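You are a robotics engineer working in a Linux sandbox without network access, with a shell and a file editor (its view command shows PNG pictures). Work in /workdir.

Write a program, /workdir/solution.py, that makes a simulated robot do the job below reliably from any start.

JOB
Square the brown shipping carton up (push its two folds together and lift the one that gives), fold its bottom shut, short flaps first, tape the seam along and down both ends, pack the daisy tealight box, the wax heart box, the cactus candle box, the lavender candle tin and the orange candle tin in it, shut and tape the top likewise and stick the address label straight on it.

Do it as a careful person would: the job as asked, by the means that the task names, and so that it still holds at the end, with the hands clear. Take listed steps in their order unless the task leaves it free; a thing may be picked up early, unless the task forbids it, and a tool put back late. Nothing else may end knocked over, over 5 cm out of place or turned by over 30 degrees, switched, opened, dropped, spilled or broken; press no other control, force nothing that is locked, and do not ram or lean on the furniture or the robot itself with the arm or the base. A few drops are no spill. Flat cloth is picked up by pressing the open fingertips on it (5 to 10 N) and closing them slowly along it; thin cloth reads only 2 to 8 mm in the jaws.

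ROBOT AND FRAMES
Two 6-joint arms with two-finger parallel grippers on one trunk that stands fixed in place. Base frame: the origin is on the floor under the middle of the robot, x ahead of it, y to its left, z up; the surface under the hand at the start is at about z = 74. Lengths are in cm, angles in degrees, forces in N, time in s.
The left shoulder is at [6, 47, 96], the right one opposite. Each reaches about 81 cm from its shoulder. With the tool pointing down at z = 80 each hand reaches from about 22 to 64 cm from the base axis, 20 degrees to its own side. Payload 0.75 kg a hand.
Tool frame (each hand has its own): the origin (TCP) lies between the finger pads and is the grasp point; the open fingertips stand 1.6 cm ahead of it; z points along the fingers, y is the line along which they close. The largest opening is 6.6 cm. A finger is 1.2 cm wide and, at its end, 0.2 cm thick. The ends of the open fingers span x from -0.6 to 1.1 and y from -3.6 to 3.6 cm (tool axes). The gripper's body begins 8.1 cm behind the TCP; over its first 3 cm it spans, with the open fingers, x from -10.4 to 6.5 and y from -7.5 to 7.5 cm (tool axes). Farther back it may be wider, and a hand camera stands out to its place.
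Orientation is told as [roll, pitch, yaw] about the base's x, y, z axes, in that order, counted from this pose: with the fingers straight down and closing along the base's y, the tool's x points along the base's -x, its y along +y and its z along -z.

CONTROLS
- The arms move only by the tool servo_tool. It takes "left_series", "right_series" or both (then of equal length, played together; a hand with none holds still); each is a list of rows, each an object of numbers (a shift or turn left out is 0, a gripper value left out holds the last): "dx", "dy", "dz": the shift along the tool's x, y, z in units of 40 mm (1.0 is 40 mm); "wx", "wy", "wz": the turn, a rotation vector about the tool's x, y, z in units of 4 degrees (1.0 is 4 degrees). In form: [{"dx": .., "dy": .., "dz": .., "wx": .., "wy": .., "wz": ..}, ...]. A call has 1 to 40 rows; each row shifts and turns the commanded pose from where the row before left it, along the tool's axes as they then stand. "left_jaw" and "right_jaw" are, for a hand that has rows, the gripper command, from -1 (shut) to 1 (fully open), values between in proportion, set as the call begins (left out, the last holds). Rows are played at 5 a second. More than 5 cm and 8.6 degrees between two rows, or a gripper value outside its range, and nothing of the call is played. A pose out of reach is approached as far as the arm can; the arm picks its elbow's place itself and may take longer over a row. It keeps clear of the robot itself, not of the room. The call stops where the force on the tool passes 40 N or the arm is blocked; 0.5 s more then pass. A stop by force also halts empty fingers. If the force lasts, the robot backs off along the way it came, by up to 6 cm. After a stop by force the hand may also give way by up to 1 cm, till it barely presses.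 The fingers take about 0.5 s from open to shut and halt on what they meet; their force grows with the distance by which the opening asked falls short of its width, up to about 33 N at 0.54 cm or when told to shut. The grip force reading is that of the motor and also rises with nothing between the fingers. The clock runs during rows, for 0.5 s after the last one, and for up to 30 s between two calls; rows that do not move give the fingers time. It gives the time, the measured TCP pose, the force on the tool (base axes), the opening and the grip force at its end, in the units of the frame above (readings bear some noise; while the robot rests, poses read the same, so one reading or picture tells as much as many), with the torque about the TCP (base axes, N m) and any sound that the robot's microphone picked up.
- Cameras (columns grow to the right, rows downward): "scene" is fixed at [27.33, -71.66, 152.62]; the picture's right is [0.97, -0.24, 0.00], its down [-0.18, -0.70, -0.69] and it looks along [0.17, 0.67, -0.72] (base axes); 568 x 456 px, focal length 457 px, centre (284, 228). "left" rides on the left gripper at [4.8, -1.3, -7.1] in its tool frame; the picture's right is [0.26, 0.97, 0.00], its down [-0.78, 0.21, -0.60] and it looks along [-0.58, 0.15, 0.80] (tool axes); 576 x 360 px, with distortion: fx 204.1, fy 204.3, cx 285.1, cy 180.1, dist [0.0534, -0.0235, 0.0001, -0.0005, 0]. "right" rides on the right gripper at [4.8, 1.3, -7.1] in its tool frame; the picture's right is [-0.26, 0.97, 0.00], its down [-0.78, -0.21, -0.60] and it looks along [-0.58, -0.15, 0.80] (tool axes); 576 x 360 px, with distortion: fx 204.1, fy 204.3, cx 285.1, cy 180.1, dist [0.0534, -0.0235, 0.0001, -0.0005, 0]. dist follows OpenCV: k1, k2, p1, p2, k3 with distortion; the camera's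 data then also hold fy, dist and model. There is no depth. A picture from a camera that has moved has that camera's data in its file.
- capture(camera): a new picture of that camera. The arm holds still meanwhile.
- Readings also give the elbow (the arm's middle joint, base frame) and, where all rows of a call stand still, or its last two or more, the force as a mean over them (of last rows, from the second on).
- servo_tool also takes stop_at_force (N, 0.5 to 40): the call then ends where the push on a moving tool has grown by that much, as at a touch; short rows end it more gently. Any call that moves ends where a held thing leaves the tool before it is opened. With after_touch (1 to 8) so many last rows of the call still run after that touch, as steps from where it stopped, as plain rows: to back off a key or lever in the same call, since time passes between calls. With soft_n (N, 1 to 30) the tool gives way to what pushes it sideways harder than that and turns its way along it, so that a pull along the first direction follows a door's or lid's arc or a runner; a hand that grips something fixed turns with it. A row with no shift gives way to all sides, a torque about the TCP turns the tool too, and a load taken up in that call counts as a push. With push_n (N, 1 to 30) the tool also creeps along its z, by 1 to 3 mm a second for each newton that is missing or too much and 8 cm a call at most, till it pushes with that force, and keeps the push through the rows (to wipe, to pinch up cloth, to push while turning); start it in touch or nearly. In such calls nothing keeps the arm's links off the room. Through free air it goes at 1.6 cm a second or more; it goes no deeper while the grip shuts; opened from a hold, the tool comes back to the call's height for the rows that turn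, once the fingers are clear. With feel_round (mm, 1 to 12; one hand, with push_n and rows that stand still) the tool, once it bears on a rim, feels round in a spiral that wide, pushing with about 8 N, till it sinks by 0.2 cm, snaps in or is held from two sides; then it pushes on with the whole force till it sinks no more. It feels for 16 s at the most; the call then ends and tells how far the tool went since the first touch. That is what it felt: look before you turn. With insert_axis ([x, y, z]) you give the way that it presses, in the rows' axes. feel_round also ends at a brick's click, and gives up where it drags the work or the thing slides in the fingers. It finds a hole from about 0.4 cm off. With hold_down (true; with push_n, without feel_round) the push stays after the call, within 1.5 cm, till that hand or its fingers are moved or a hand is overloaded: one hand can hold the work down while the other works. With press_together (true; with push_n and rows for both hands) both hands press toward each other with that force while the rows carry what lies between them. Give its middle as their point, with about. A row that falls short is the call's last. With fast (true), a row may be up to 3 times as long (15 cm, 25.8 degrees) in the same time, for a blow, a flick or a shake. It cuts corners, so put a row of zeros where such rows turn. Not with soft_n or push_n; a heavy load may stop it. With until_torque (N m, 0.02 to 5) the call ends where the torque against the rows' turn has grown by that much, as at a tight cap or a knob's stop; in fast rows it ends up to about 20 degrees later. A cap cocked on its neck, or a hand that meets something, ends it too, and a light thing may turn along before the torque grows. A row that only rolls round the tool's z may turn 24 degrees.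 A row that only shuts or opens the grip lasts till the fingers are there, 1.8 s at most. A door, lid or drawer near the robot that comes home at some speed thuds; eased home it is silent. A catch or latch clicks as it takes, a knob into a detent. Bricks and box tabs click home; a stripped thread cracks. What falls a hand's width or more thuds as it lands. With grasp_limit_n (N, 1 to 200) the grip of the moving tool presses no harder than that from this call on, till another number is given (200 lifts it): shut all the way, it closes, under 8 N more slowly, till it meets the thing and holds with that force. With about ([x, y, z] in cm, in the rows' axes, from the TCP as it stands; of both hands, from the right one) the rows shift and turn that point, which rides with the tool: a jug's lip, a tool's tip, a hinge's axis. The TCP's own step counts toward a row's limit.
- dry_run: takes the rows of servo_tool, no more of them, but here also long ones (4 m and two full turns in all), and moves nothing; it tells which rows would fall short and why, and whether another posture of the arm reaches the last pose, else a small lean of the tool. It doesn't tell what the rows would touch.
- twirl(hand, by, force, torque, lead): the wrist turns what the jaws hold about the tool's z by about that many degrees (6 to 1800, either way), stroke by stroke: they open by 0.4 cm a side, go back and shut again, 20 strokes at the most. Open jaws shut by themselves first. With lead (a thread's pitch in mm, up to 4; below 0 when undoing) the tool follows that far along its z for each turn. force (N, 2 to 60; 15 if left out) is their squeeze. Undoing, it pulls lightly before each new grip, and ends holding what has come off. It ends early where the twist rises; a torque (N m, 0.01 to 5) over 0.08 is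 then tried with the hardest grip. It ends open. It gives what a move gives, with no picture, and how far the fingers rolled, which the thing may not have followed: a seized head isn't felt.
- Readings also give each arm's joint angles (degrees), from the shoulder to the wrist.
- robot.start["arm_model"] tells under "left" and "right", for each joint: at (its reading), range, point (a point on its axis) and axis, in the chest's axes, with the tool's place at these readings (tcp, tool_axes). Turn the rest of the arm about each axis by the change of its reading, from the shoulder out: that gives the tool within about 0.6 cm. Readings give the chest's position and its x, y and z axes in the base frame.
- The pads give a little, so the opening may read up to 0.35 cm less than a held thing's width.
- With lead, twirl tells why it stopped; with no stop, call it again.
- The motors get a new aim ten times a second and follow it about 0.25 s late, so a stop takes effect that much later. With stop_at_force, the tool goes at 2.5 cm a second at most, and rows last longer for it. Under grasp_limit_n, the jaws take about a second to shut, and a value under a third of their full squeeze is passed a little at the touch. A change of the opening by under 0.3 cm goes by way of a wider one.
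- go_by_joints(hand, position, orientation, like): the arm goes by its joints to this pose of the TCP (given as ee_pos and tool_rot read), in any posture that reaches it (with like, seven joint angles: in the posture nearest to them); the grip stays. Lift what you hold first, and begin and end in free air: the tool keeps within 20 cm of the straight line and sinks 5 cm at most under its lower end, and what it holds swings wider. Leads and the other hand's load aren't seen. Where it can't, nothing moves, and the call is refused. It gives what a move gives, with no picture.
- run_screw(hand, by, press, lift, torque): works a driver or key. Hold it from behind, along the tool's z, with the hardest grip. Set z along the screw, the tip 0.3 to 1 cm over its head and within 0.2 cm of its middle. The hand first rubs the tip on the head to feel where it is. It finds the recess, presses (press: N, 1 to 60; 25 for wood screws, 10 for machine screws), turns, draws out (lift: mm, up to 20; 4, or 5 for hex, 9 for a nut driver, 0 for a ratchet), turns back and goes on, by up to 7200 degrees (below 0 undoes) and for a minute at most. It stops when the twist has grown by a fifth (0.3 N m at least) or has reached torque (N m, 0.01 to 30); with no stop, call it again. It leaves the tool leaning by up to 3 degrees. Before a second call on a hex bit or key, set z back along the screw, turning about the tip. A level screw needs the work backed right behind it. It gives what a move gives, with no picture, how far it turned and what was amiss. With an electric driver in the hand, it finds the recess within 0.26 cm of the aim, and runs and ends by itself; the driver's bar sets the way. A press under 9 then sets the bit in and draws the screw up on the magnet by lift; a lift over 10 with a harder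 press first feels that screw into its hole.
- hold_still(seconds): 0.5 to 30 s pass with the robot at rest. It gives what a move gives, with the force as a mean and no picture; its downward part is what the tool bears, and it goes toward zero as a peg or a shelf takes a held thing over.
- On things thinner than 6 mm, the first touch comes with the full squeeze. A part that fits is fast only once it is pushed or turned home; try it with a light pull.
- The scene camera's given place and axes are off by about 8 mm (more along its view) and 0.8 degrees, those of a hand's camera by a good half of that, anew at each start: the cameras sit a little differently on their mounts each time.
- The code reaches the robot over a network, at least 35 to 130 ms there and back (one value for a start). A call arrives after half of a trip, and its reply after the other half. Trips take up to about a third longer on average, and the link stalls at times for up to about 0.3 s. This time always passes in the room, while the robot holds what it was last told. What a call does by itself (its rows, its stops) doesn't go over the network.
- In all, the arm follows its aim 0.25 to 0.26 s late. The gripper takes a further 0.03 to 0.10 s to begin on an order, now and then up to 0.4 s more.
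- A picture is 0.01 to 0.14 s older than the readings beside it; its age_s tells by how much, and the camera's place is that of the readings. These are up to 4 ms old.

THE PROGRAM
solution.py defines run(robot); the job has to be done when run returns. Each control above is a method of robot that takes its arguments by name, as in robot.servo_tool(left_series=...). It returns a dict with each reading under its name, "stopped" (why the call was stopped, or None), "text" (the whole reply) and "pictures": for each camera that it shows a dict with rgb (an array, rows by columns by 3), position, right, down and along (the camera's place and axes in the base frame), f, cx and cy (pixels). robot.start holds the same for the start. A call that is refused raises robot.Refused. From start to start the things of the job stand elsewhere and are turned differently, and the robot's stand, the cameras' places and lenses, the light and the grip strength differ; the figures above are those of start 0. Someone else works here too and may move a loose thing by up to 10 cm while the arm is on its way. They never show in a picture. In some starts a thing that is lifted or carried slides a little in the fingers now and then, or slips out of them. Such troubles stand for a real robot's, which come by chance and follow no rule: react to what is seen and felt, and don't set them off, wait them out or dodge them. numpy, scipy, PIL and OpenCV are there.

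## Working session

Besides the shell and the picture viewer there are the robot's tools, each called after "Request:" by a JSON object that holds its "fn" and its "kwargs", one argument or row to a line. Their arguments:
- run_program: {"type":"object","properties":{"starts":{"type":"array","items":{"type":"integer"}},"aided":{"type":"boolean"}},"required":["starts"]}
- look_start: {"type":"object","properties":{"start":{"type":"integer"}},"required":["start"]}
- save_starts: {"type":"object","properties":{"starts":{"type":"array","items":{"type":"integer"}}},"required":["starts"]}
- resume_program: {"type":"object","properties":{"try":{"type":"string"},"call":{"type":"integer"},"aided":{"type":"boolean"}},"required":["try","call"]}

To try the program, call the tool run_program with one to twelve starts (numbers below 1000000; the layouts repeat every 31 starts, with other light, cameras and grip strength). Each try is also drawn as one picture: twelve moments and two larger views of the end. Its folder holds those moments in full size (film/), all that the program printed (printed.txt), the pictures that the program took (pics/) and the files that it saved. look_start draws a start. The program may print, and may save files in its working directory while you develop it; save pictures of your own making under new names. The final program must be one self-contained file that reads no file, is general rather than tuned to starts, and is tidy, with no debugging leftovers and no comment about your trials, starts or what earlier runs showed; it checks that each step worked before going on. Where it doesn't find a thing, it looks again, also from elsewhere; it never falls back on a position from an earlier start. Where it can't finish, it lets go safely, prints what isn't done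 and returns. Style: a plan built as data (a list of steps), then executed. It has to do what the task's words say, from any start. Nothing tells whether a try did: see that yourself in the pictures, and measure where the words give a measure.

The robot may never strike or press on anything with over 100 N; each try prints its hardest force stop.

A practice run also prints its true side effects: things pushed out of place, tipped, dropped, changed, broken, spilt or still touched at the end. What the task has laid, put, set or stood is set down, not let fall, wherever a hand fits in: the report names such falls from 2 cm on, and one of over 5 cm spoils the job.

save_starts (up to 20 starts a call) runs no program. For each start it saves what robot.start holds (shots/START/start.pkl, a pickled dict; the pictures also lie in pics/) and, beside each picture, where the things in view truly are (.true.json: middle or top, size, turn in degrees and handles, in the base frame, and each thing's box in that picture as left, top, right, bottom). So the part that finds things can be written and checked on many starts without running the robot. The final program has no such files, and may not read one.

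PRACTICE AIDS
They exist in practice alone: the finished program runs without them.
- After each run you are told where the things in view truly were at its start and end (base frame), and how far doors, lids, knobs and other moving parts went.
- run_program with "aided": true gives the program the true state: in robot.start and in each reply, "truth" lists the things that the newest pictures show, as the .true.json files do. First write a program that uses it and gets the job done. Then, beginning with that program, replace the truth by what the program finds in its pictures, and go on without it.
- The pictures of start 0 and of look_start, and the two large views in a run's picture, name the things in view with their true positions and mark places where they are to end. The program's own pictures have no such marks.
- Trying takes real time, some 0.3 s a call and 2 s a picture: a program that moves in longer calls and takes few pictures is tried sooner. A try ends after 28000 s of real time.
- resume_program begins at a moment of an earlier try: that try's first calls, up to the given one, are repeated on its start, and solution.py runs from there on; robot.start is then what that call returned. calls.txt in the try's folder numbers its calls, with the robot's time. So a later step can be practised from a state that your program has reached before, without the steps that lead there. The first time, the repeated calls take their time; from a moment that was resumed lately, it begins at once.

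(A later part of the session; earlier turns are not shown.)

```bash
cd /workdir && cat src/d_things.py src/e_vision.py
```

```text
# ---------------------------------------------------------------------------------------------------------------------
# The things of the job
# ---------------------------------------------------------------------------------------------------------------------

CARD, FLAP = 0.35, 8.5
HALF_LENGTH, HALF_WIDTH = 12.0, 8.5  # inside the carton
SHORT_HINGE, LONG_HINGE = 4.7, 5.05  # half the heights of the walls
END, TOP = HALF_LENGTH + CARD, LONG_HINGE + CARD / 2
STRAIGHT, CLOSED = (0, 0, 0, 0), (90, 90, 90, 90)
TABLE_TOP = Block(Pose((0, 0, TABLE - 50)), (200, 200, 50))
PLATFORM = Block(Pose((0, 0, 70)), (20, 70, 13.3))


@dataclass(frozen=True)
class Tint:
    """A colour: its hues, and the saturations at which it begins, is full and ends.

    Like all paints, it gives for each pixel of a view how much of that pixel it covers.
    """
    hues: tuple
    faintest: float
    full: float
    deepest: float = 1.1

    def __call__(self, view):
        fits = (((view.hue - self.hues[0]) % 360 < self.hues[1] - self.hues[0])
                & (view.saturation < self.deepest) & (view.value > 0.2))
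        return fits * np.clip((view.saturation - self.faintest) / (self.full - self.faintest), 0, 1)


@dataclass(frozen=True)
class Filled:
    """A paint together with the print and labels that it surrounds."""
    paint: object

    def __call__(self, view):
        share = np.float32(self.paint(view))
        patches = np.uint8(cv2.GaussianBlur(share, (0, 0), 0.8) > 0.55)
        groups = cv2.connectedComponents(cv2.dilate(patches, np.ones((9, 9))))[1][patches > 0]
        pixels = np.int32(np.argwhere(patches)[:, ::-1])
        for group in np.flatnonzero(np.bincount(groups) > 20):
            cv2.fillConvexPoly(share, cv2.convexHull(pixels[groups == group]), 1)
        return share


def slate(view):
    return view.bluish * np.clip((0.7 - view.value) / 0.3, 0, 1) * (view.saturation < 0.3)


def paper(view):
    share = np.clip((view.value - 0.45) / 0.4, 0, 1) * np.clip((0.3 - view.saturation) / 0.2, 0, 1)
    return cv2.morphologyEx(share, cv2.MORPH_CLOSE, np.ones((5, 5)))


CARD_BROWN = Tint((28.5, 42), 0.12, 0.31, 0.58)
TAPE_BROWN = Tint((18, 40), 0.52, 0.62)
GUN_RED = Tint((-14, 14), 0.19, 0.5)


def cuboid(length, width, height, middle=(0, 0, 0)):
    return [Block(Pose(middle), (length / 2, width / 2, height / 2))]


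def drum(radius, height, middle=(0, 0, 0)):
    half = (radius * cos(7), radius * sin(15), height / 2)
    return [Block(level(*middle, yaw), half) for yaw in range(0, 180, 30)]


@dataclass(eq=False)
class Thing:
    """A rigid thing: its painted parts and its bulk in its own frame, the yaws it may have, and where it is."""
    name: str
    parts: list
    bulk: list
    height: float
    yaws: range
    pose: Pose = None

    def blocks(self):
        return placed(self.bulk, self.pose) if self.pose else []


def box(name, size, paint):
    yaws = range(0, 90 if size[0] == size[1] else 180, 15)
    return Thing(name, [(cuboid(*size), Filled(paint))], cuboid(*size), size[2] / 2, yaws)


def tin(name, paint):
    return Thing(name, [(drum(2.5, 3.8), Filled(paint))], drum(2.7, 3.8), 1.9, range(1))


def goods():
    return [box("daisy tealight box", (9, 4.6, 2.4), Tint((43, 66), 0.12, 0.33)),
            box("wax heart box", (7.5, 5, 2.6), Tint((-48, -14), 0.08, 0.22)),
            box("cactus candle box", (5.2, 5.2, 4), Tint((95, 150), 0.09, 0.26)),
            tin("lavender candle tin", Tint((248, 290), 0.1, 0.27)),
            tin("orange candle tin", Tint((15, 38), 0.47, 0.55))]


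def tape_gun():
    """Lying, with x along the handle toward the head and the origin in the middle of the handle."""
    parts = [(cuboid(12.5, 1.8, 3.1, (0.6, 0, 0.2)), GUN_RED), (drum(3.55, 0.2, (13.05, 2.7, 2.75)), GUN_RED)]
    bulk = cuboid(14, 2.2, 4, (1, 0, 0)) + cuboid(11, 11, 5.8, (13.2, 2.55, 0)) + cuboid(8, 5, 5.8, (21, -2.2, 0))
    return Thing("tape gun", parts, bulk, 2.9, range(-60, 61, 6))


def label_feeder():
    """With the origin in the middle of the label, whose end at -x stands free."""
    body = cuboid(10.7, 11.8, 7.4, (3, 0, -3.8))
    parts = [(body, Filled(slate)), (cuboid(11.4, 7.6, 0.02), paper)]
    return Thing("label feeder", parts, body + cuboid(11.4, 7.6, 0.1), 7.5, range(-60, 61, 10))


@dataclass(eq=False)
class Carton:
    """The carton. Its x runs along the long walls, and its z along the tube toward the end that is being worked on.

    Flaps are listed in the order of their walls: +x, -x, +y, -y. Their angles count inward from straight.
    """
    pose: Pose
    skew: float = 0.0
    upper: tuple = STRAIGHT
    lower: tuple = STRAIGHT

    def wall(self, index):
        """The frame of a wall, with x outward and z along the tube."""
        side = SIDES[index % 2]
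        if index < 2:
            inner = level(side * HALF_LENGTH, 0, 0, 90 - 90 * side - self.skew)
        else:
            inner = level(side * HALF_WIDTH * sin(self.skew), side * HALF_WIDTH * cos(self.skew), 0, 90 * side)
        return self.pose @ Pose(inner(CARD / 2, 0, 0), inner.R)

    def flap(self, index, end=1):
        """The frame of a flap, at the middle of its crease, with x outward and z toward its free edge."""
        hinge = Pose((0, 0, end * (SHORT_HINGE if index < 2 else LONG_HINGE)), turn(X, 90 - 90 * end))
        return self.wall(index) @ hinge @ Pose(R=turn(Y, -(self.upper if end > 0 else self.lower)[index]))

    def blocks(self):
        widths, heights = (8.5, 8.5, 12, 12), (SHORT_HINGE, SHORT_HINGE, LONG_HINGE, LONG_HINGE)
        walls = [Block(self.wall(i), (CARD / 2, widths[i], heights[i])) for i in range(4)]
        return walls + [Block(self.flap(i, end) @ Pose((0, 0, FLAP / 2)), (CARD / 2, widths[i] - CARD, FLAP / 2))
                        for end in SIDES for i in range(4)]

    def at(self, pose, **changes):
        return replace(self, pose=pose, **changes)

    def bottom(self):
        return min(panel.pose.p[2] - np.abs(panel.pose.R[2]) @ panel.half for panel in self.blocks())

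    def resting(self, gap=0.0):
        """The same carton raised or lowered so that it is a gap above the table."""
        return self.at(self.pose.shifted((TABLE + gap - self.bottom()) * Z))


# ---------------------------------------------------------------------------------------------------------------------
# Seeing
# ---------------------------------------------------------------------------------------------------------------------

class Eye:
    """A camera, with what has been learned about how it sits on its mount and about its colour cast."""

    def __init__(self, name, arm=None):
        self.name, self.arm = name, arm
        self.mount_error = Pose()
        self.casts = []


class View:
    """One picture, white-balanced on its brightest parts."""

    def __init__(self, eye, picture, reading):
        self.eye = eye
        self.focal = vec(picture["f"], picture.get("fy", picture["f"]))
        self.centre = vec(picture["cx"], picture["cy"]) - 0.5
        self.distortion = picture.get("dist", (0, 0))[:2]
        self.mount = Pose(picture["position"], axes_along(vec(*picture["along"]), vec(*picture["down"])))
        if eye.arm:
            self.joints = np.delete(reading[f"{eye.name}_joint angles"], 2)
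            self.mount = Arm(eye.name).pose_at(self.joints).inverse() @ self.mount
        rgb = cv2.GaussianBlur(np.float32(picture["rgb"]), (0, 0), 0.7)
        some = rgb[::4, ::4].reshape(-1, 3)
        ranked = some[np.argsort(some.min(1))]
        white = np.median(ranked[int(0.86 * len(some)):int(0.96 * len(some))], 0) + 1
        eye.casts.append(white / white.mean())
        rgb /= np.median(eye.casts, 0) * max(white.mean(), 150)
        self.hue, self.saturation, self.value = cv2.split(cv2.cvtColor(rgb, cv2.COLOR_RGB2HSV))
        dark = np.float32(self.value < 0.48)
        blueness = cv2.blur((rgb[..., 2] - rgb[..., 0]) * dark, (7, 7)) / (cv2.blur(self.value * dark, (7, 7)) + 0.02)
        self.bluish = cv2.dilate(np.uint8(blueness > 0.06), np.ones((5, 5)))
        dull = np.uint8(dark * (cv2.blur(self.saturation * self.value, (3, 3)) < 0.04) * (1 - self.bluish))
        self.hidden = cv2.dilate(cv2.morphologyEx(dull, cv2.MORPH_OPEN, np.ones((4, 4))), np.ones((5, 5)))
        self.painted = {}

    @property
    def pose(self):
        arm = self.eye.arm
        carrier = arm.pose_at(self.joints + arm.zero_error) if arm else Pose()
        return carrier @ self.mount @ self.eye.mount_error

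    def project(self, points):
        seen = self.pose.local(points)
        flat = seen[..., :2] / np.maximum(seen[..., 2:], 0.01)
        squared = np.minimum((flat ** 2).sum(-1, keepdims=True), 3.2)
        return self.centre + self.focal * flat * (1 + self.distortion[0] * squared + self.distortion[1] * squared ** 2)

    def share_of(self, paint):
        if paint not in self.painted:
            self.painted[paint] = cv2.GaussianBlur(np.float32(paint(self)), (0, 0), 0.8)
        return self.painted[paint]

    def votes(self, paint, points):
        """1 where points show in a colour, -1 where they do not, 0 where they are hidden or out of the picture."""
        share = self.share_of(paint)
        ballot = np.where(self.hidden & (share < 0.5), 0, 2 * share - 1)
        return sample(ballot, self.project(points), order=0)


def sample(image, pixels, order=1, outside=0):
    return map_coordinates(image, [pixels[..., 1], pixels[..., 0]], order=order, cval=outside)


def search(views, parts, spots, yaws):
    """The pose, out of all spots and yaws, at which the parts of a thing show best in their colours."""
    promise = sum(view.votes(parts[0][1], spots) for view in views)
    spots = spots[promise >= min(promise.max(), 0)]
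    scores = np.zeros((len(yaws), len(spots)))
    for blocks, paint in parts:
        points = np.concatenate([block.pose(lattice(*((-0.8, 0, 0.8) if half > 1.7 else (0,) for half in block.half))
                                            * block.half) for block in blocks])
        for view in views:
            for score, yaw in zip(scores, yaws):
                score += view.votes(paint, spots[:, None] + points @ turn(Z, yaw).T).mean(1)
    yaw, spot = np.unravel_index(scores.argmax(), scores.shape)
    return level(*spots[spot], yaws[yaw])


@functools.lru_cache(maxsize=None)
def edge_marks(half):
    """Points along the edges of a block, and the directions of these edges."""
    points, directions = [], []
    for axis in np.flatnonzero(np.array(half) > 0.5):
        count = int(np.clip(3 * half[axis], 2, 14))
        ticks = [np.linspace(-1, 1, 2 * count + 1)[1::2] if other == axis else SIDES for other in range(3)]
        points.append(lattice(*ticks) * half)
        directions.append(np.tile(np.eye(3)[axis], (4 * count, 1)))
    return np.concatenate(points), np.concatenate(directions)


def marks_on(blocks):
    return np.concatenate([block.pose(edge_marks(block.half)[0]) for block in blocks])


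class Outline:
    """The marks on the outline of some blocks in a view, each matched with the nearby edge of their colour."""

    def __init__(self, view, blocks, paint, reach):
        self.view, camera = view, view.pose
        points = marks_on(blocks)
        directions = np.concatenate([edge_marks(block.half)[1] @ block.pose.R.T for block in blocks])
        across = unit(np.cross(directions, points - camera.p))
        probes = points + vec(-0.6, -0.03, 0.03, 0.6)[:, None, None] * across
        covered = np.any([block.pierced(camera.p, probes) for block in blocks], 0)
        outward = 1.0 * (covered[1] & ~covered[2:].any(0)) - (covered[2] & ~covered[:2].any(0))
        pixels = view.project(points)
        index = np.flatnonzero((outward != 0) & (sample(view.hidden, pixels, 0, 1) == 0))
        points, pixels = points[index], pixels[index]
        normals = unit((view.project(points + 0.01 * directions[index]) - pixels)[:, ::-1] * (1, -1))
        scales = ((view.project(points + 0.01 * (outward[:, None] * across)[index]) - pixels) * normals).sum(1) * 100
        normals, scales = normals * np.sign(scales)[:, None], np.abs(scales)
        steps = np.linspace(-1, 1, 41) * np.maximum(reach * scales, 3)[:, None]
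        line = pixels[:, None] + steps[..., None] * normals[:, None]
        blur = (np.maximum(steps[:, -1] / 12, 1.8)[:, None] * normals)[:, None]
        drop = sample(view.share_of(paint), line - blur) - sample(view.share_of(paint), line + blur)
        drop *= sample(view.hidden, line + blur, 0, 1) == 0
        best = (drop * (1 - 0.4 * np.abs(np.linspace(-1, 1, 41)))).argmax(1)
        peak = np.maximum(drop - 0.3, 0) * (np.abs(steps - steps[np.arange(len(best)), best, None])
                                            <= np.maximum(steps[:, -1:] / 8, 3))
        found = peak.max(1, initial=0) > 0.1
        edges = (line * peak[..., None]).sum(1)[found] / peak.sum(1)[found, None]
        self.expected = len(index)
        self.index, self.edges, self.gauge = index[found], edges, (normals / scales[:, None])[found]

    def misfit(self, marks):
        return ((self.view.project(marks[self.index]) - self.edges) * self.gauge).sum(1)


def refine(views, model, spread, reaches=(2, 1.2, 0.7, 0.5)):
    """Fit outlines to the pictures. model(x) gives painted parts; x is thought to lie within about spread of zero.

    Returns x, its remaining uncertainty, and the share of the visible outline that was found where it should be.
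    """
    x, spread = np.zeros(len(spread)), vec(*spread)
    for reach in reaches:
        outlines = [[Outline(view, blocks, paint, reach) for view in views] for blocks, paint in model(x * spread)]

        def misfit(guess):
            marks = [marks_on(blocks) for blocks, _ in model(guess * spread)]
            return np.concatenate([outline.misfit(points) for part, points in zip(outlines, marks) for outline in part])

        errors = misfit(x)
        slopes = np.array([(misfit(x + 0.01 * nudge) - errors) * 100 for nudge in np.eye(len(x))]).T
        step = np.zeros(len(x))
        for tolerance in reach * vec(1, 0.6, 0.4, 0.3, 0.3):
            weighted = slopes.T / (1 + ((errors + slopes @ step) / tolerance) ** 2) ** 2 / 0.3 ** 2
            certainty = weighted @ slopes + np.eye(len(x))
            step = -np.linalg.solve(certainty, weighted @ errors + x)
        x = x + step
    matched = (np.abs(misfit(x)) < 0.35).sum() / max(sum(outline.expected for part in outlines for outline in part), 12)
    return x * spread, np.sqrt(np.diag(np.linalg.inv(certainty))) * spread, matched


def nudged(pose, x):
    """A pose shifted on the table by x[0] and x[1] and turned by x[2]."""
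    return Pose(pose.p + (x[0], x[1], 0), turn(Z, x[2]) @ pose.R)


def around(point, span, step=1.2):
    ticks = np.arange(-span, span + 0.01, step)
    return point + lattice(ticks, ticks, (0,))


def find_thing(views, thing, spots):
    """The pose of a thing that stands near one of the spots, or None."""
    rough = search(views, thing.parts, spots, thing.yaws)
    x, doubt, matched = refine(views, lambda x: [(placed(blocks, nudged(rough, x)), paint) for blocks, paint in thing.parts],
                               (2, 2, 15 * (len(thing.yaws) > 1)))
    log('   find', thing.name, nudged(rough, x).p, round(nudged(rough, x).yaw, 1), doubt, round(matched, 2))
    return nudged(rough, x) if matched > 0.45 and doubt[:2].max() < 0.35 else None


def find_carton(views, carton, span):
    """The carton as it shows within a span of where it is expected, with its skew and flaps, or None."""
    pose = carton.pose
    if span:
        parts = [(carton.at(Pose(R=pose.R)).blocks(), CARD_BROWN)]
        pose = search(views, parts, around(pose.p, span, 1.5), range(-30, 31, 6)) @ Pose(R=pose.R)
    loose = max(carton.upper + carton.lower) < 60

    def shaped(x):
        return carton.at(nudged(pose, x), skew=carton.skew + x[3], upper=tuple(carton.upper + x[4:])).resting()

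    spread = (2, 2, 6, 10 * (loose and carton.skew < 80), *(2 if angle > 85 else 5 for angle in carton.upper))
    x, doubt, matched = refine(views, lambda x: [(shaped(x).blocks(), CARD_BROWN)], spread, (3, 2, 1.2, 0.7, 0.5))
    log('   carton', span, shaped(x).pose.p, round(shaped(x).pose.yaw, 1), round(shaped(x).skew, 1), np.round(shaped(x).upper), doubt[:4], round(matched, 2))
    return shaped(x) if matched > 0.55 and doubt[:2].max() < 0.3 and doubt[2] < 1.5 else None


def find_table_edge(view):
    """The x at which the bright table top begins."""
    ticks = np.arange(12, 42, 0.25)
    pixels = view.project(lattice(ticks, np.arange(-45, 25, 1.5), (TABLE,))).reshape(len(ticks), -1, 2)
    rise = np.clip(np.diff(sample(view.share_of(paper), pixels, outside=1), axis=0), 0, None).mean(1)
    return ticks[np.convolve(rise, np.ones(3), "same").argmax()]


def calibrate(eyes, views, carton):
    """Fit the errors of cameras and arms so that all views agree on the carton; returns it and the share matched."""
    panels = carton.at(Pose(R=carton.pose.R)).blocks()
    spread = [3, 3, 5]
    for eye in eyes:
        spread += [0.45] * 3 + [0.4] * 3 + [0.8, 0.5, 0.5, 3, 3, 3, 0.8, 0.8, 0.3] if eye.arm else [0.8, 0.8, 1.2] + [0.8] * 3

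    def model(x):
        rest = x[3:]
        for eye in eyes:
            eye.mount_error, rest = Pose(rest[:3], from_rotvec(rest[3:6])), rest[6:]
            if eye.arm:
                eye.arm.zero_error, eye.arm.base_error, rest = rest[:6], rest[6:9], rest[9:]
        return [(placed(panels, nudged(Pose(carton.pose.p), x)), CARD_BROWN)]

    x, _, matched = refine(views, model, spread, (4, 3, 2, 1.2, 0.7, 0.5))
    return carton.at(nudged(carton.pose, x)), matched
```

```bash
cd /workdir && cat src/f_job.py src/g_carton.py
```

```text
# ---------------------------------------------------------------------------------------------------------------------
# What the robot knows of the job, and how it keeps that up to date
# ---------------------------------------------------------------------------------------------------------------------

FREE_DEPTH = 39.0  # of the table, in front of the leaflet and the supplies
REST_POSTURES = lattice(range(0, 81, 10), (-28,), (112,), (0,), (70,), (0,))


class Job:
    def __init__(self, robot):
        self.body = Body(robot)
        self.left, self.right = self.body.arms
        self.scene = Eye("scene")
        self.eyes = {arm: Eye(arm.name, arm) for arm in self.body.arms}
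        self.lookout = vec(*robot.start["pictures"]["scene"]["position"])
        self.edge = find_table_edge(View(self.scene, robot.start["pictures"]["scene"], robot.start))
        self.carton = None
        self.gun, self.feeder, self.goods = tape_gun(), label_feeder(), goods()
        self.homes = {}  # for a hand that holds something, the tool pose at which it can be put down again

    def obstacles(self, *without):
        leaflet = Pose((self.edge + FREE_DEPTH, -17, TABLE), turn(Y, 30)) @ Pose((10, 0, 20))
        fixtures = [TABLE_TOP, PLATFORM, Block(leaflet, (10, 28, 22)),
                    Block(Pose((self.edge + FREE_DEPTH + 14, -85, TABLE)), (15, 21, 22)),
                    Block(Pose((50, -95, TABLE)), (30, 22, 6))]
        things = [thing for thing in (self.carton, self.gun, self.feeder, *self.goods) if thing and thing not in without]
        return [block for block in fixtures if block not in without] + [b for thing in things for b in thing.blocks()]

    def table_spots(self):
        return lattice(np.arange(self.edge + 1, self.edge + FREE_DEPTH + 14, 1.4), np.arange(-70, 36, 1.4), (TABLE,))

    def look(self, *arms, scene=True):
        eyes = [self.scene] * scene + [self.eyes[arm] for arm in arms]
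        return [View(eye, self.body.robot.capture(camera=eye.name)["pictures"][eye.name], self.body.reading)
                for eye in eyes]

    def shadow(self, arm, q, target):
        """For a stack of joint angles, the share of a target's surroundings that the arm hides from the scene camera."""
        centres, radii = arm.hull(q, arm.hand_balls(WIDE))
        rays = unit(target + lattice(*[(-12, 0, 12)] * 2, (-4, 8)) - self.lookout)
        offsets = centres - self.lookout
        aside = (offsets ** 2).sum(-1, keepdims=True) - (offsets @ rays.T) ** 2
        return (aside < (radii[:, None] + 1) ** 2).any(1).mean(1)

    def rest(self, *arms):
        """Fold arms away, out of the scene camera's sight of the work."""
        for arm in arms:
            cost = self.shadow(arm, REST_POSTURES, vec(self.edge + 18, -12, TABLE + 4)) + REST_POSTURES[:, 0] / 1000
            if np.abs(REST_POSTURES[cost.argmin()] - arm.q).max() > 5:
                self.body.travel(arm, REST_POSTURES[cost.argmin()], self.obstacles())

    def outlooks(self, arm, target, distance):
        """Joint angles, and tool attitudes, from which the hand's camera sees a target past its fingers."""
        attitudes = ATTITUDES[ATTITUDES[:, 2, 2] < -0.45][::3]
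        q, stretch = arm.solve(target - attitudes @ vec(0.28 * (10 - distance), 0, distance), attitudes)
        kept = np.flatnonzero(arm.comfort(q, stretch) > 1)
        if len(kept):
            kept = kept[self.body.clearance(arm, q[kept], self.obstacles(), WIDE) > 4]
        return q[kept], attitudes[kept]

    def face(self, arm, target, distance=20, swerve=0):
        """Turn a hand's camera on a target, from a direction about swerve degrees off the present one."""
        for farther in (0, 6, 14, 25):
            q, attitudes = self.outlooks(arm, target, distance + farther)
            if len(q):
                cost = (np.abs(angle_between(attitudes, arm.pose.R) - swerve) / 200 + attitudes[:, 2, 2]
                        + np.abs(q - arm.q).max(1) / 600 + self.shadow(arm, q, target))
                self.body.travel(arm, q[cost.argmin()], self.obstacles())
                if arm.opening != WIDE:
                    self.body.set_jaws(arm, WIDE)
                return

    def find(self, thing, views):
        """Bring the pose of a thing up to date; where the views do not show it, look again from elsewhere."""
        last, thing.pose = thing.pose, None
        spots = self.table_spots() + thing.height * Z
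        spots = spots[gap_to(self.obstacles(TABLE_TOP), spots[:, None], 0) > 0.5]
        thing.pose = last
        sweep = [last.p] * 2 if last else []
        sweep += [vec(self.edge + ahead, y, TABLE) for y in ((-55, -30) if thing is self.gun else (15, -10))
                  for ahead in (12, 30)]
        for attempt, target in enumerate([*sweep, None]):
            near = np.linalg.norm(spots - last.p, axis=1) < 14 if last and attempt < 2 else slice(None)
            if pose := find_thing(views, thing, spots[near]):
                thing.pose = pose
                return
            if target is not None:
                arm = self.left if target[1] > -5 and thing is not self.gun else self.right
                self.face(arm, target, swerve=50)
                views = self.look(arm)
        raise Trouble(f"the {thing.name} is not to be seen")

    def survey_carton(self):
        """Step back from the carton and measure it with all cameras."""
        for swerve in (0, 50, 50):
            for arm in self.body.arms:
                self.face(arm, self.carton.pose(-4 * arm.sign, 0, 0), 26, swerve)
            views = self.look(*self.body.arms)
            if carton := find_carton(views, self.carton, 0) or find_carton(views, self.carton, 15):
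                self.carton = carton
                return views
        raise Trouble("the carton is not to be seen in the shape that it should have")

    def confirm_carton(self):
        """A last look, with the hands about to touch, to see that the carton is still in its place."""
        views = self.look(*self.body.arms)
        carton = find_carton(views, self.carton, 0) or find_carton(views, self.carton, 15)
        if carton and (np.linalg.norm(carton.pose.p - self.carton.pose.p) > 1.2
                       or angle_between(carton.pose.R, self.carton.pose.R) > 5):
            self.carton = carton
            raise Trouble("the carton has been moved")


def spot_flat_carton(job):
    """Find the flat carton, its bottom flaps toward the robot, with the scene camera."""
    flat = Carton(Pose(R=turn(X, -90)), skew=88)
    views = job.look()
    spots = job.table_spots()[::2] + (flat.resting().pose.p[2] - TABLE) * Z
    rough = search(views, [(flat.blocks(), CARD_BROWN)], spots, range(48, 133, 6))
    job.carton, matched = calibrate([job.scene], views, flat.at(rough @ flat.pose))
    if matched < 0.6:
        raise Trouble("the flat carton is not to be seen")
    return views


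def learn_arms(job):
    """Picture the flat carton from many sides with each hand, and learn from that where hands and cameras truly are."""
    job.rest(job.right, job.left)
    views, seen_at = spot_flat_carton(job), job.carton.pose
    for arm in job.body.arms:
        options = [job.outlooks(arm, seen_at(along, 0, 0), distance) for along in (-8, 8) for distance in (15, 24)]
        q, attitudes = (np.concatenate(column) for column in zip(*options))
        chosen = [np.abs(q[:, 5]).argmin()]
        while len(chosen) < 7:
            chosen.append(np.min([angle_between(attitudes, attitudes[index]) + 0.3 * np.abs(q - q[index])[:, :5].sum(1)
                                  for index in chosen], 0).argmax())
        while chosen:
            chosen.sort(key=lambda index: np.abs(q[index] - arm.q).max())
            job.body.travel(arm, q[chosen.pop(0)], job.obstacles(), WIDE)
            views += job.look(arm, scene=False)
        job.rest(arm)
    spot_flat_carton(job)
    if np.linalg.norm(job.carton.pose(12, 0, 0) - seen_at(12, 0, 0)) > 0.6:
        raise Trouble("the carton has been moved")
    job.carton, matched = calibrate([job.scene, *job.eyes.values()], views, job.carton)
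    job.edge = find_table_edge(views[0])
    for arm in job.body.arms:
        job.body.anchor(arm)
    log('   cal', round(matched, 2), job.edge, *(np.r_[a.zero_error, a.base_error].round(1) for a in job.body.arms))
    if matched < 0.75:
        raise Trouble("the pictures of the carton do not agree")


def survey_table(job):
    """Find the tape gun, the label feeder and the goods."""
    job.face(job.right, vec(job.edge + 20, -52, TABLE))
    job.find(job.gun, job.look(job.right))
    job.rest(job.right)
    views = job.look()
    for ahead in (14, 30):
        job.face(job.left, vec(job.edge + ahead, 14, TABLE), 22, swerve=40)
        views += job.look(job.left, scene=False)
    for thing in (job.feeder, *job.goods):
        job.find(thing, views)


# ---------------------------------------------------------------------------------------------------------------------
# Handling the carton
# ---------------------------------------------------------------------------------------------------------------------

WORKING_YAW, PACKING_YAW = 130, 105
OVERFOLD = 131  # creases spring back to about 0.6 of the farthest that they have been bent


def square_up(job):
    """Push the two folds together and lift the right one; then fold on past square, so that the creases take a set."""
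    body, left, right = job.body, job.left, job.right
    job.survey_carton()
    carton, clutter = job.carton, job.obstacles(job.carton)
    ground = level(*carton.pose(HALF_WIDTH * sin(carton.skew) - HALF_LENGTH, 0, 0)[:2], TABLE, carton.pose.yaw)
    along, first = ground.R[:, 0], 90 - carton.skew

    def opened(angle):
        """The carton opened to an angle, and the places at its folds where the hands bear on it."""
        base = ground @ Pose(R=turn(Y, -max(angle - 90, 0)))
        middle = vec(HALF_LENGTH - HALF_WIDTH * cos(angle), 0, CARD + HALF_WIDTH * sin(angle))
        folds = {left: base(2 * HALF_LENGTH, 0, 0), right: base(2 * HALF_WIDTH * vec(-cos(angle), 0, sin(angle))) - 0.5 * Z}
        return carton.at(base @ Pose(middle, turn(X, -90)), skew=90 - angle), folds

    def place(arm, fold, axes):
        return np.where(Z, touching(fold, Z, axes), touching(fold, -arm.sign * along, axes))

    keys, attitudes = (first, 90, 110, OVERFOLD), {}
    options = {left: ATTITUDES[(ATTITUDES[..., 2] @ along < -0.3) & (ATTITUDES[:, 2, 2] < -0.4)],
               right: np.array([axes_along(-Z, side * ground.R[:, 1]) for side in SIDES])}
    for arm, opening in ((left, SHUT), (right, WIDE)):
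        stages = [Stage(place(arm, folds[arm], options[arm]), options[arm], clutter + shape.blocks())
                  for shape, folds in map(opened, keys)]
        stages.insert(0, replace(stages[0], places=stages[0].places - arm.sign * along))
        attitudes[arm], e = choose_attitudes(arm, stages, opening)
        log('   ease', arm.name, round(e, 2))

    def hands(angle, squeeze, lift=0.0):
        folds = opened(angle)[1]
        inward = {right: unit(folds[left] - folds[right])}
        inward[left] = -inward[right] * (1, 1, np.clip((angle - 90) / 10, 0, 1))
        axes = {arm: attitude_at(angle, keys, attitudes[arm][1:]) for arm in body.arms}
        return {arm: Pose(place(arm, folds[arm] + squeeze * inward[arm] + lift * Z, axes[arm]), axes[arm])
                for arm in body.arms}

    for arm, opening in ((left, SHUT), (right, WIDE)):
        body.travel(arm, hands(first, -1, 5)[arm], job.obstacles(), opening)
    job.confirm_carton()
    body.together(hands(first, -1, 5), hands(first, -1))
    body.together(hands(first, 0.8), speed=2)
    body.together(*(hands(angle, 0.8) for angle in np.linspace(first, OVERFOLD, 30)), dwell=8)
    dbg(job, 'over')
    body.together(*(hands(angle, 0.5) for angle in np.linspace(OVERFOLD, 70, 14)), hands(64, -1, 0.5), hands(64, -1.5, 5))
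    job.carton = opened(70)[0]
    job.survey_carton()
    if abs(job.carton.skew) > 35:
        raise Trouble("the carton has not stayed open")


def free_place(job, y, yaw):
    """A pose for the carton within reach of both hands, as near to this y as the things on the table allow."""
    ideal = vec(max(job.edge + 13, 40), y, TABLE + 3)
    spots = ideal + lattice(np.arange(-1, 4.1), np.arange(-8, 2.1), (0,))
    footprint = lattice(np.linspace(-END, END, 13), np.linspace(-9, 9, 9), (0,)) @ turn(Z, yaw).T
    gap = gap_to(job.obstacles(job.carton, TABLE_TOP), spots[:, None] + footprint, 0)
    return level(*spots[(np.linalg.norm(spots - ideal, axis=1) + np.maximum(3.5 - gap, 0) ** 2 * 2).argmin()], yaw)


def way_of(carton, goal, roll, hold, clutter):
    """The carton, squared, at the key moments of being lifted, rolled about its x, carried and set down at a goal."""
    start = replace(carton, skew=0.0).resting()
    swing = wrap(goal.yaw - start.pose.yaw)
    end = start.at(Pose(goal.p, turn(Z, swing) @ start.pose.R @ turn(X, roll))).resting()
    aloft = []
    for share in np.linspace(0, 1, 3 + abs(roll) // 18):
        advance = min(share * (1 + abs(roll) // 180), 1)
        spot = start.pose(hold) + advance * (end.pose(hold) - start.pose(hold))
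        axes = turn(Z, swing * advance) @ start.pose.R @ turn(X, roll * share)
        for gap in (2.5, 4.5, 6.5, 9) if roll else (0.3,):
            key = start.at(Pose(spot - axes @ hold, axes)).resting(gap)
            if gap_to(clutter, marks_on(key.blocks()), 0) > 1:
                break
        aloft.append(key)
    heights = vec(*(key.pose(hold)[2] for key in aloft))
    arch = np.minimum(np.maximum.accumulate(heights), np.maximum.accumulate(heights[::-1])[::-1])
    return [start, *(key.at(key.pose.shifted(rise * Z)) for key, rise in zip(aloft, arch - heights)), end]


def carry(job, goal, rolls=(0,), hold=vec(0, 0, 1.5), slants=(0, 20, -20), force=6.0):
    """Carry the carton between the hands to a goal, rolling it on the way by the handiest of the given angles.

    The open right hand steers one end wall with both fingertips; the shut left one is the pivot at the other.
    """
    body, left, right = job.body, job.left, job.right
    clutter = job.obstacles(job.carton)

    def plan(arm, way, options, opening):
        stages = []
        for key in way:
            attitudes = options(key.pose.R)
            places = touching(key.pose(hold - arm.sign * END * X), -arm.sign * key.pose.R[:, 0], attitudes)
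            stages.append(Stage(places, attitudes, clutter + key.blocks()))
        return choose_attitudes(arm, stages, opening)

    plans = []
    for way in (way_of(job.carton, goal, roll, hold, clutter) for roll in rolls):
        for line in turn(X, slants)[..., 1]:
            plans.append((way, *plan(right, way, lambda axes: astride(axes @ line, -axes[:, 0]), WIDE)))
    way, steering, _ = max(plans, key=lambda option: round(option[2], 1))
    pivoting, e = plan(left, way, lambda axes: ATTITUDES[ATTITUDES[..., 2] @ axes[:, 0] < -0.5], SHUT)
    log('   carry', goal.p[:2], [round(float(p[2]), 1) for p in plans], round(e, 1))

    def hands(index, push, gap=0.0, pose=None):
        pose = pose or way[index].pose
        return {arm: touch(pose(hold - arm.sign * (END + gap) * X), -arm.sign * pose.R[:, 0], attitudes[index], push)
                for arm, attitudes in ((left, pivoting), (right, steering))}

    ready = hands(0, 0, 2 + 5 * abs(sin(job.carton.skew)), job.carton.pose)
    for arm, opening in ((right, WIDE), (left, SHUT)):
        body.travel(arm, ready[arm].pose, job.obstacles(), opening)
    job.confirm_carton()
    body.together(hands(0, 0), hands(0, force), speed=2.5)
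    dbg(job, 'held')
    body.together(*(hands(index, force) for index in range(1, len(way))), speed=7)
    job.carton = way[-1]
    dbg(job, 'down')
    body.together(hands(-1, 0), hands(-1, 0, 2.5), speed=2.5)
    if job.carton.pose.R[2, 2] < 0:
        job.carton = Carton(job.carton.pose @ Pose(R=turn(X, 180)), 0.0, STRAIGHT, CLOSED)


def bring_to(job, y, yaw):
    """See that the carton stands square at its place, and push it there if it does not."""
    for attempt in range(3):
        job.survey_carton()
        goal = free_place(job, y, yaw)
        if (np.linalg.norm((job.carton.pose.p - goal.p)[:2]) < 2.5 and abs(job.carton.pose.yaw - yaw) < 7
                and abs(job.carton.skew) < 7 + 4 * attempt):
            return
        carry(job, goal, force=6.0 if job.goods[0].pose else 10.0)
    raise Trouble("the carton does not stay in its place")


def stand_bottom_up(job):
    if job.carton.pose.R[2, 2] < 0.5:
        carry(job, free_place(job, -15, WORKING_YAW), (90,), vec(0, 0, 0), (0, -20, 20, -40, 40))
    bring_to(job, -15, WORKING_YAW)


def turn_upright(job):
    if job.carton.lower != CLOSED:
        carry(job, free_place(job, -21, PACKING_YAW), (180, -180), vec(0, 0, -1.5))
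    bring_to(job, -21, PACKING_YAW)


class FlapPair:
    """Two opposite flaps, pushed by both hands at once so that the light carton stays where it is."""

    def __init__(self, job, hands, course, along=0.0):
        """hands: for each arm, (flap, opening). course: the flaps' angles with the distances from the crease."""
        self.job, self.hands, self.along = job, hands, along
        self.angles, self.radii = np.array(course, float).T
        self.way = np.sign(self.angles[-1] - self.angles[0])
        self.attitudes, self.ease = {}, AMPLE
        for arm, (flap, opening) in hands.items():
            between = Block(Pose(job.carton.pose(0, 0, 30), job.carton.wall(flap).R), (0, 22, 22))
            stages = []
            for angle in self.angles:
                point, normal = self.spot(flap, angle)
                crease = job.carton.wall(flap).R[:, 1]
                options = ATTITUDES if opening == SHUT else astride(crease, Z, range(-90, 91, 5))
                obstacles = job.obstacles(job.carton) + self.carton_at(angle).blocks() + [between]
                stages.append(Stage(touching(point, normal, options), options, obstacles))
            self.attitudes[arm], ease = choose_attitudes(arm, stages, opening)
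            self.ease = min(self.ease, ease)

    def carton_at(self, angle):
        moved = [flap for flap, _ in self.hands.values()]
        carton = self.job.carton
        return replace(carton, upper=tuple(angle if i in moved else carton.upper[i] for i in range(4)))

    def spot(self, flap, angle):
        """Where a hand pushes on a flap, and the normal there."""
        frame = self.carton_at(angle).flap(flap)
        radius = np.interp(self.way * angle, self.way * self.angles, self.radii)
        point = frame(self.way * CARD / 2, 0, radius) + self.along * self.job.carton.pose.R[:, 0]
        return point, self.way * frame.R[:, 0]

    def waypoint(self, arm, angle, force=0.0, gap=0.0):
        point, normal = self.spot(self.hands[arm][0], angle)
        axes = attitude_at(self.way * angle, self.way * self.angles, self.attitudes[arm])
        return touch(point + gap * normal, normal, axes, force)

    def approach(self, gap=2.5):
        for arm, (_, opening) in self.hands.items():
            self.job.body.travel(arm, self.waypoint(arm, self.angles[0], gap=gap).pose, self.job.obstacles(), opening)
        self.job.confirm_carton()

    def push(self, angles, force=0.0, **options):
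        paths = {arm: [self.waypoint(arm, angle, force) for angle in angles] for arm in self.hands}
        self.job.body.stroke(paths, **options)


def fold_short_flaps(job):
    """Fold the short flaps well into the carton, so that they stay about level when they are let go."""
    pair = FlapPair(job, {job.left: (0, WIDE), job.right: (1, WIDE)}, [(0, 7), (45, 6.5), (90, 5.5), (135, 4)])
    pair.approach()
    pair.push(np.linspace(0, 135, 19), dwell=7)
    dbg(job, 'short over')
    pair.push(np.linspace(135, 60, 7))
    job.body.together({arm: arm.pose @ Pose((0, 0, -7)) for arm in job.body.arms})
    job.carton = replace(pair.carton_at(82), skew=0.0)
    bring_to(job, -15, WORKING_YAW)
    if min(job.carton.upper[:2]) < 68:
        raise Trouble("a short flap has sprung back up")


def fold_long_flaps(job):
    """Fold the long flaps shut, and leave the left hand holding both down with a finger on either side of the seam."""
    body, left, right, pose = job.body, job.left, job.right, job.carton.pose
    first = min(*job.carton.upper[2:], -3)
    pair = FlapPair(job, {left: (3, SHUT), right: (2, WIDE)}, [(first, 7.3), (5, 7.3), (40, 7.3), (90, 6.3)], along=4)
    pair.approach()
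    pair.push(np.linspace(first, 8, 6))
    for angle in (16, 24, 32, 40):  # the flaps need time to ride over the corners of the short ones
        pair.push([angle], speed=1.5, dwell=1)
        dbg(job, f'long {angle}', False)
    pair.push(np.linspace(45, 88, 7))
    pair.push([90], force=4)
    dbg(job, 'long shut')
    job.carton = replace(job.carton, upper=CLOSED)
    if max(body.lag(arm)[2] for arm in body.arms) > 1.2:
        raise Trouble("the long flaps do not lie flat")
    options = np.concatenate([astride(pose.R @ turn(Z, slant)[:, 1], Z) for slant in range(-40, 41, 10)])
    spot = pose(7.5, 0, TOP)
    ease, q = body.ease(left, touching(spot + 1.5 * Z, Z, options), options, job.obstacles(), WIDE)
    axes = options[(np.minimum(ease, 1) - np.abs(q - left.q).max(1) / 150).argmax()]
    log('   straddle', round(pair.ease, 1), ease.max().round(1), angle_between(axes, left.pose.R).round())
    body.move(left, touch(pose(7, -2.5, TOP + 0.8), Z, axes), touch(spot + 0.8 * Z, Z, axes), speed=3.5)
    body.set_jaws(left, WIDE)
    body.move(left, touch(spot, Z, axes, 10), speed=2)
    body.move(right, right.pose @ Pose((0, 0, -7)))
    body.anchor(right)
    dbg(job, 'straddled')


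def open_wide(job):
    """Bend the long top flaps outward, to make room for the hand."""
    course = [(angle, 6.2) for angle in (0, -30, -60, -90)]
    pair = FlapPair(job, {job.left: (3, SHUT), job.right: (2, SHUT)}, course, along=7)
    log('   splay', round(pair.ease, 1))
    pair.approach(1.8)
    pair.push(np.linspace(0, -90, 10), dwell=4)
    dbg(job, 'splayed')
    job.body.together({arm: arm.pose.shifted(9 * Z - 2 * arm.pose.R[:, 2]) for arm in job.body.arms})
    job.carton = pair.carton_at(-52)
    bring_to(job, -21, PACKING_YAW)
    if max(job.carton.upper[2:]) > -35:
        raise Trouble("the long flaps have sprung back up")
```

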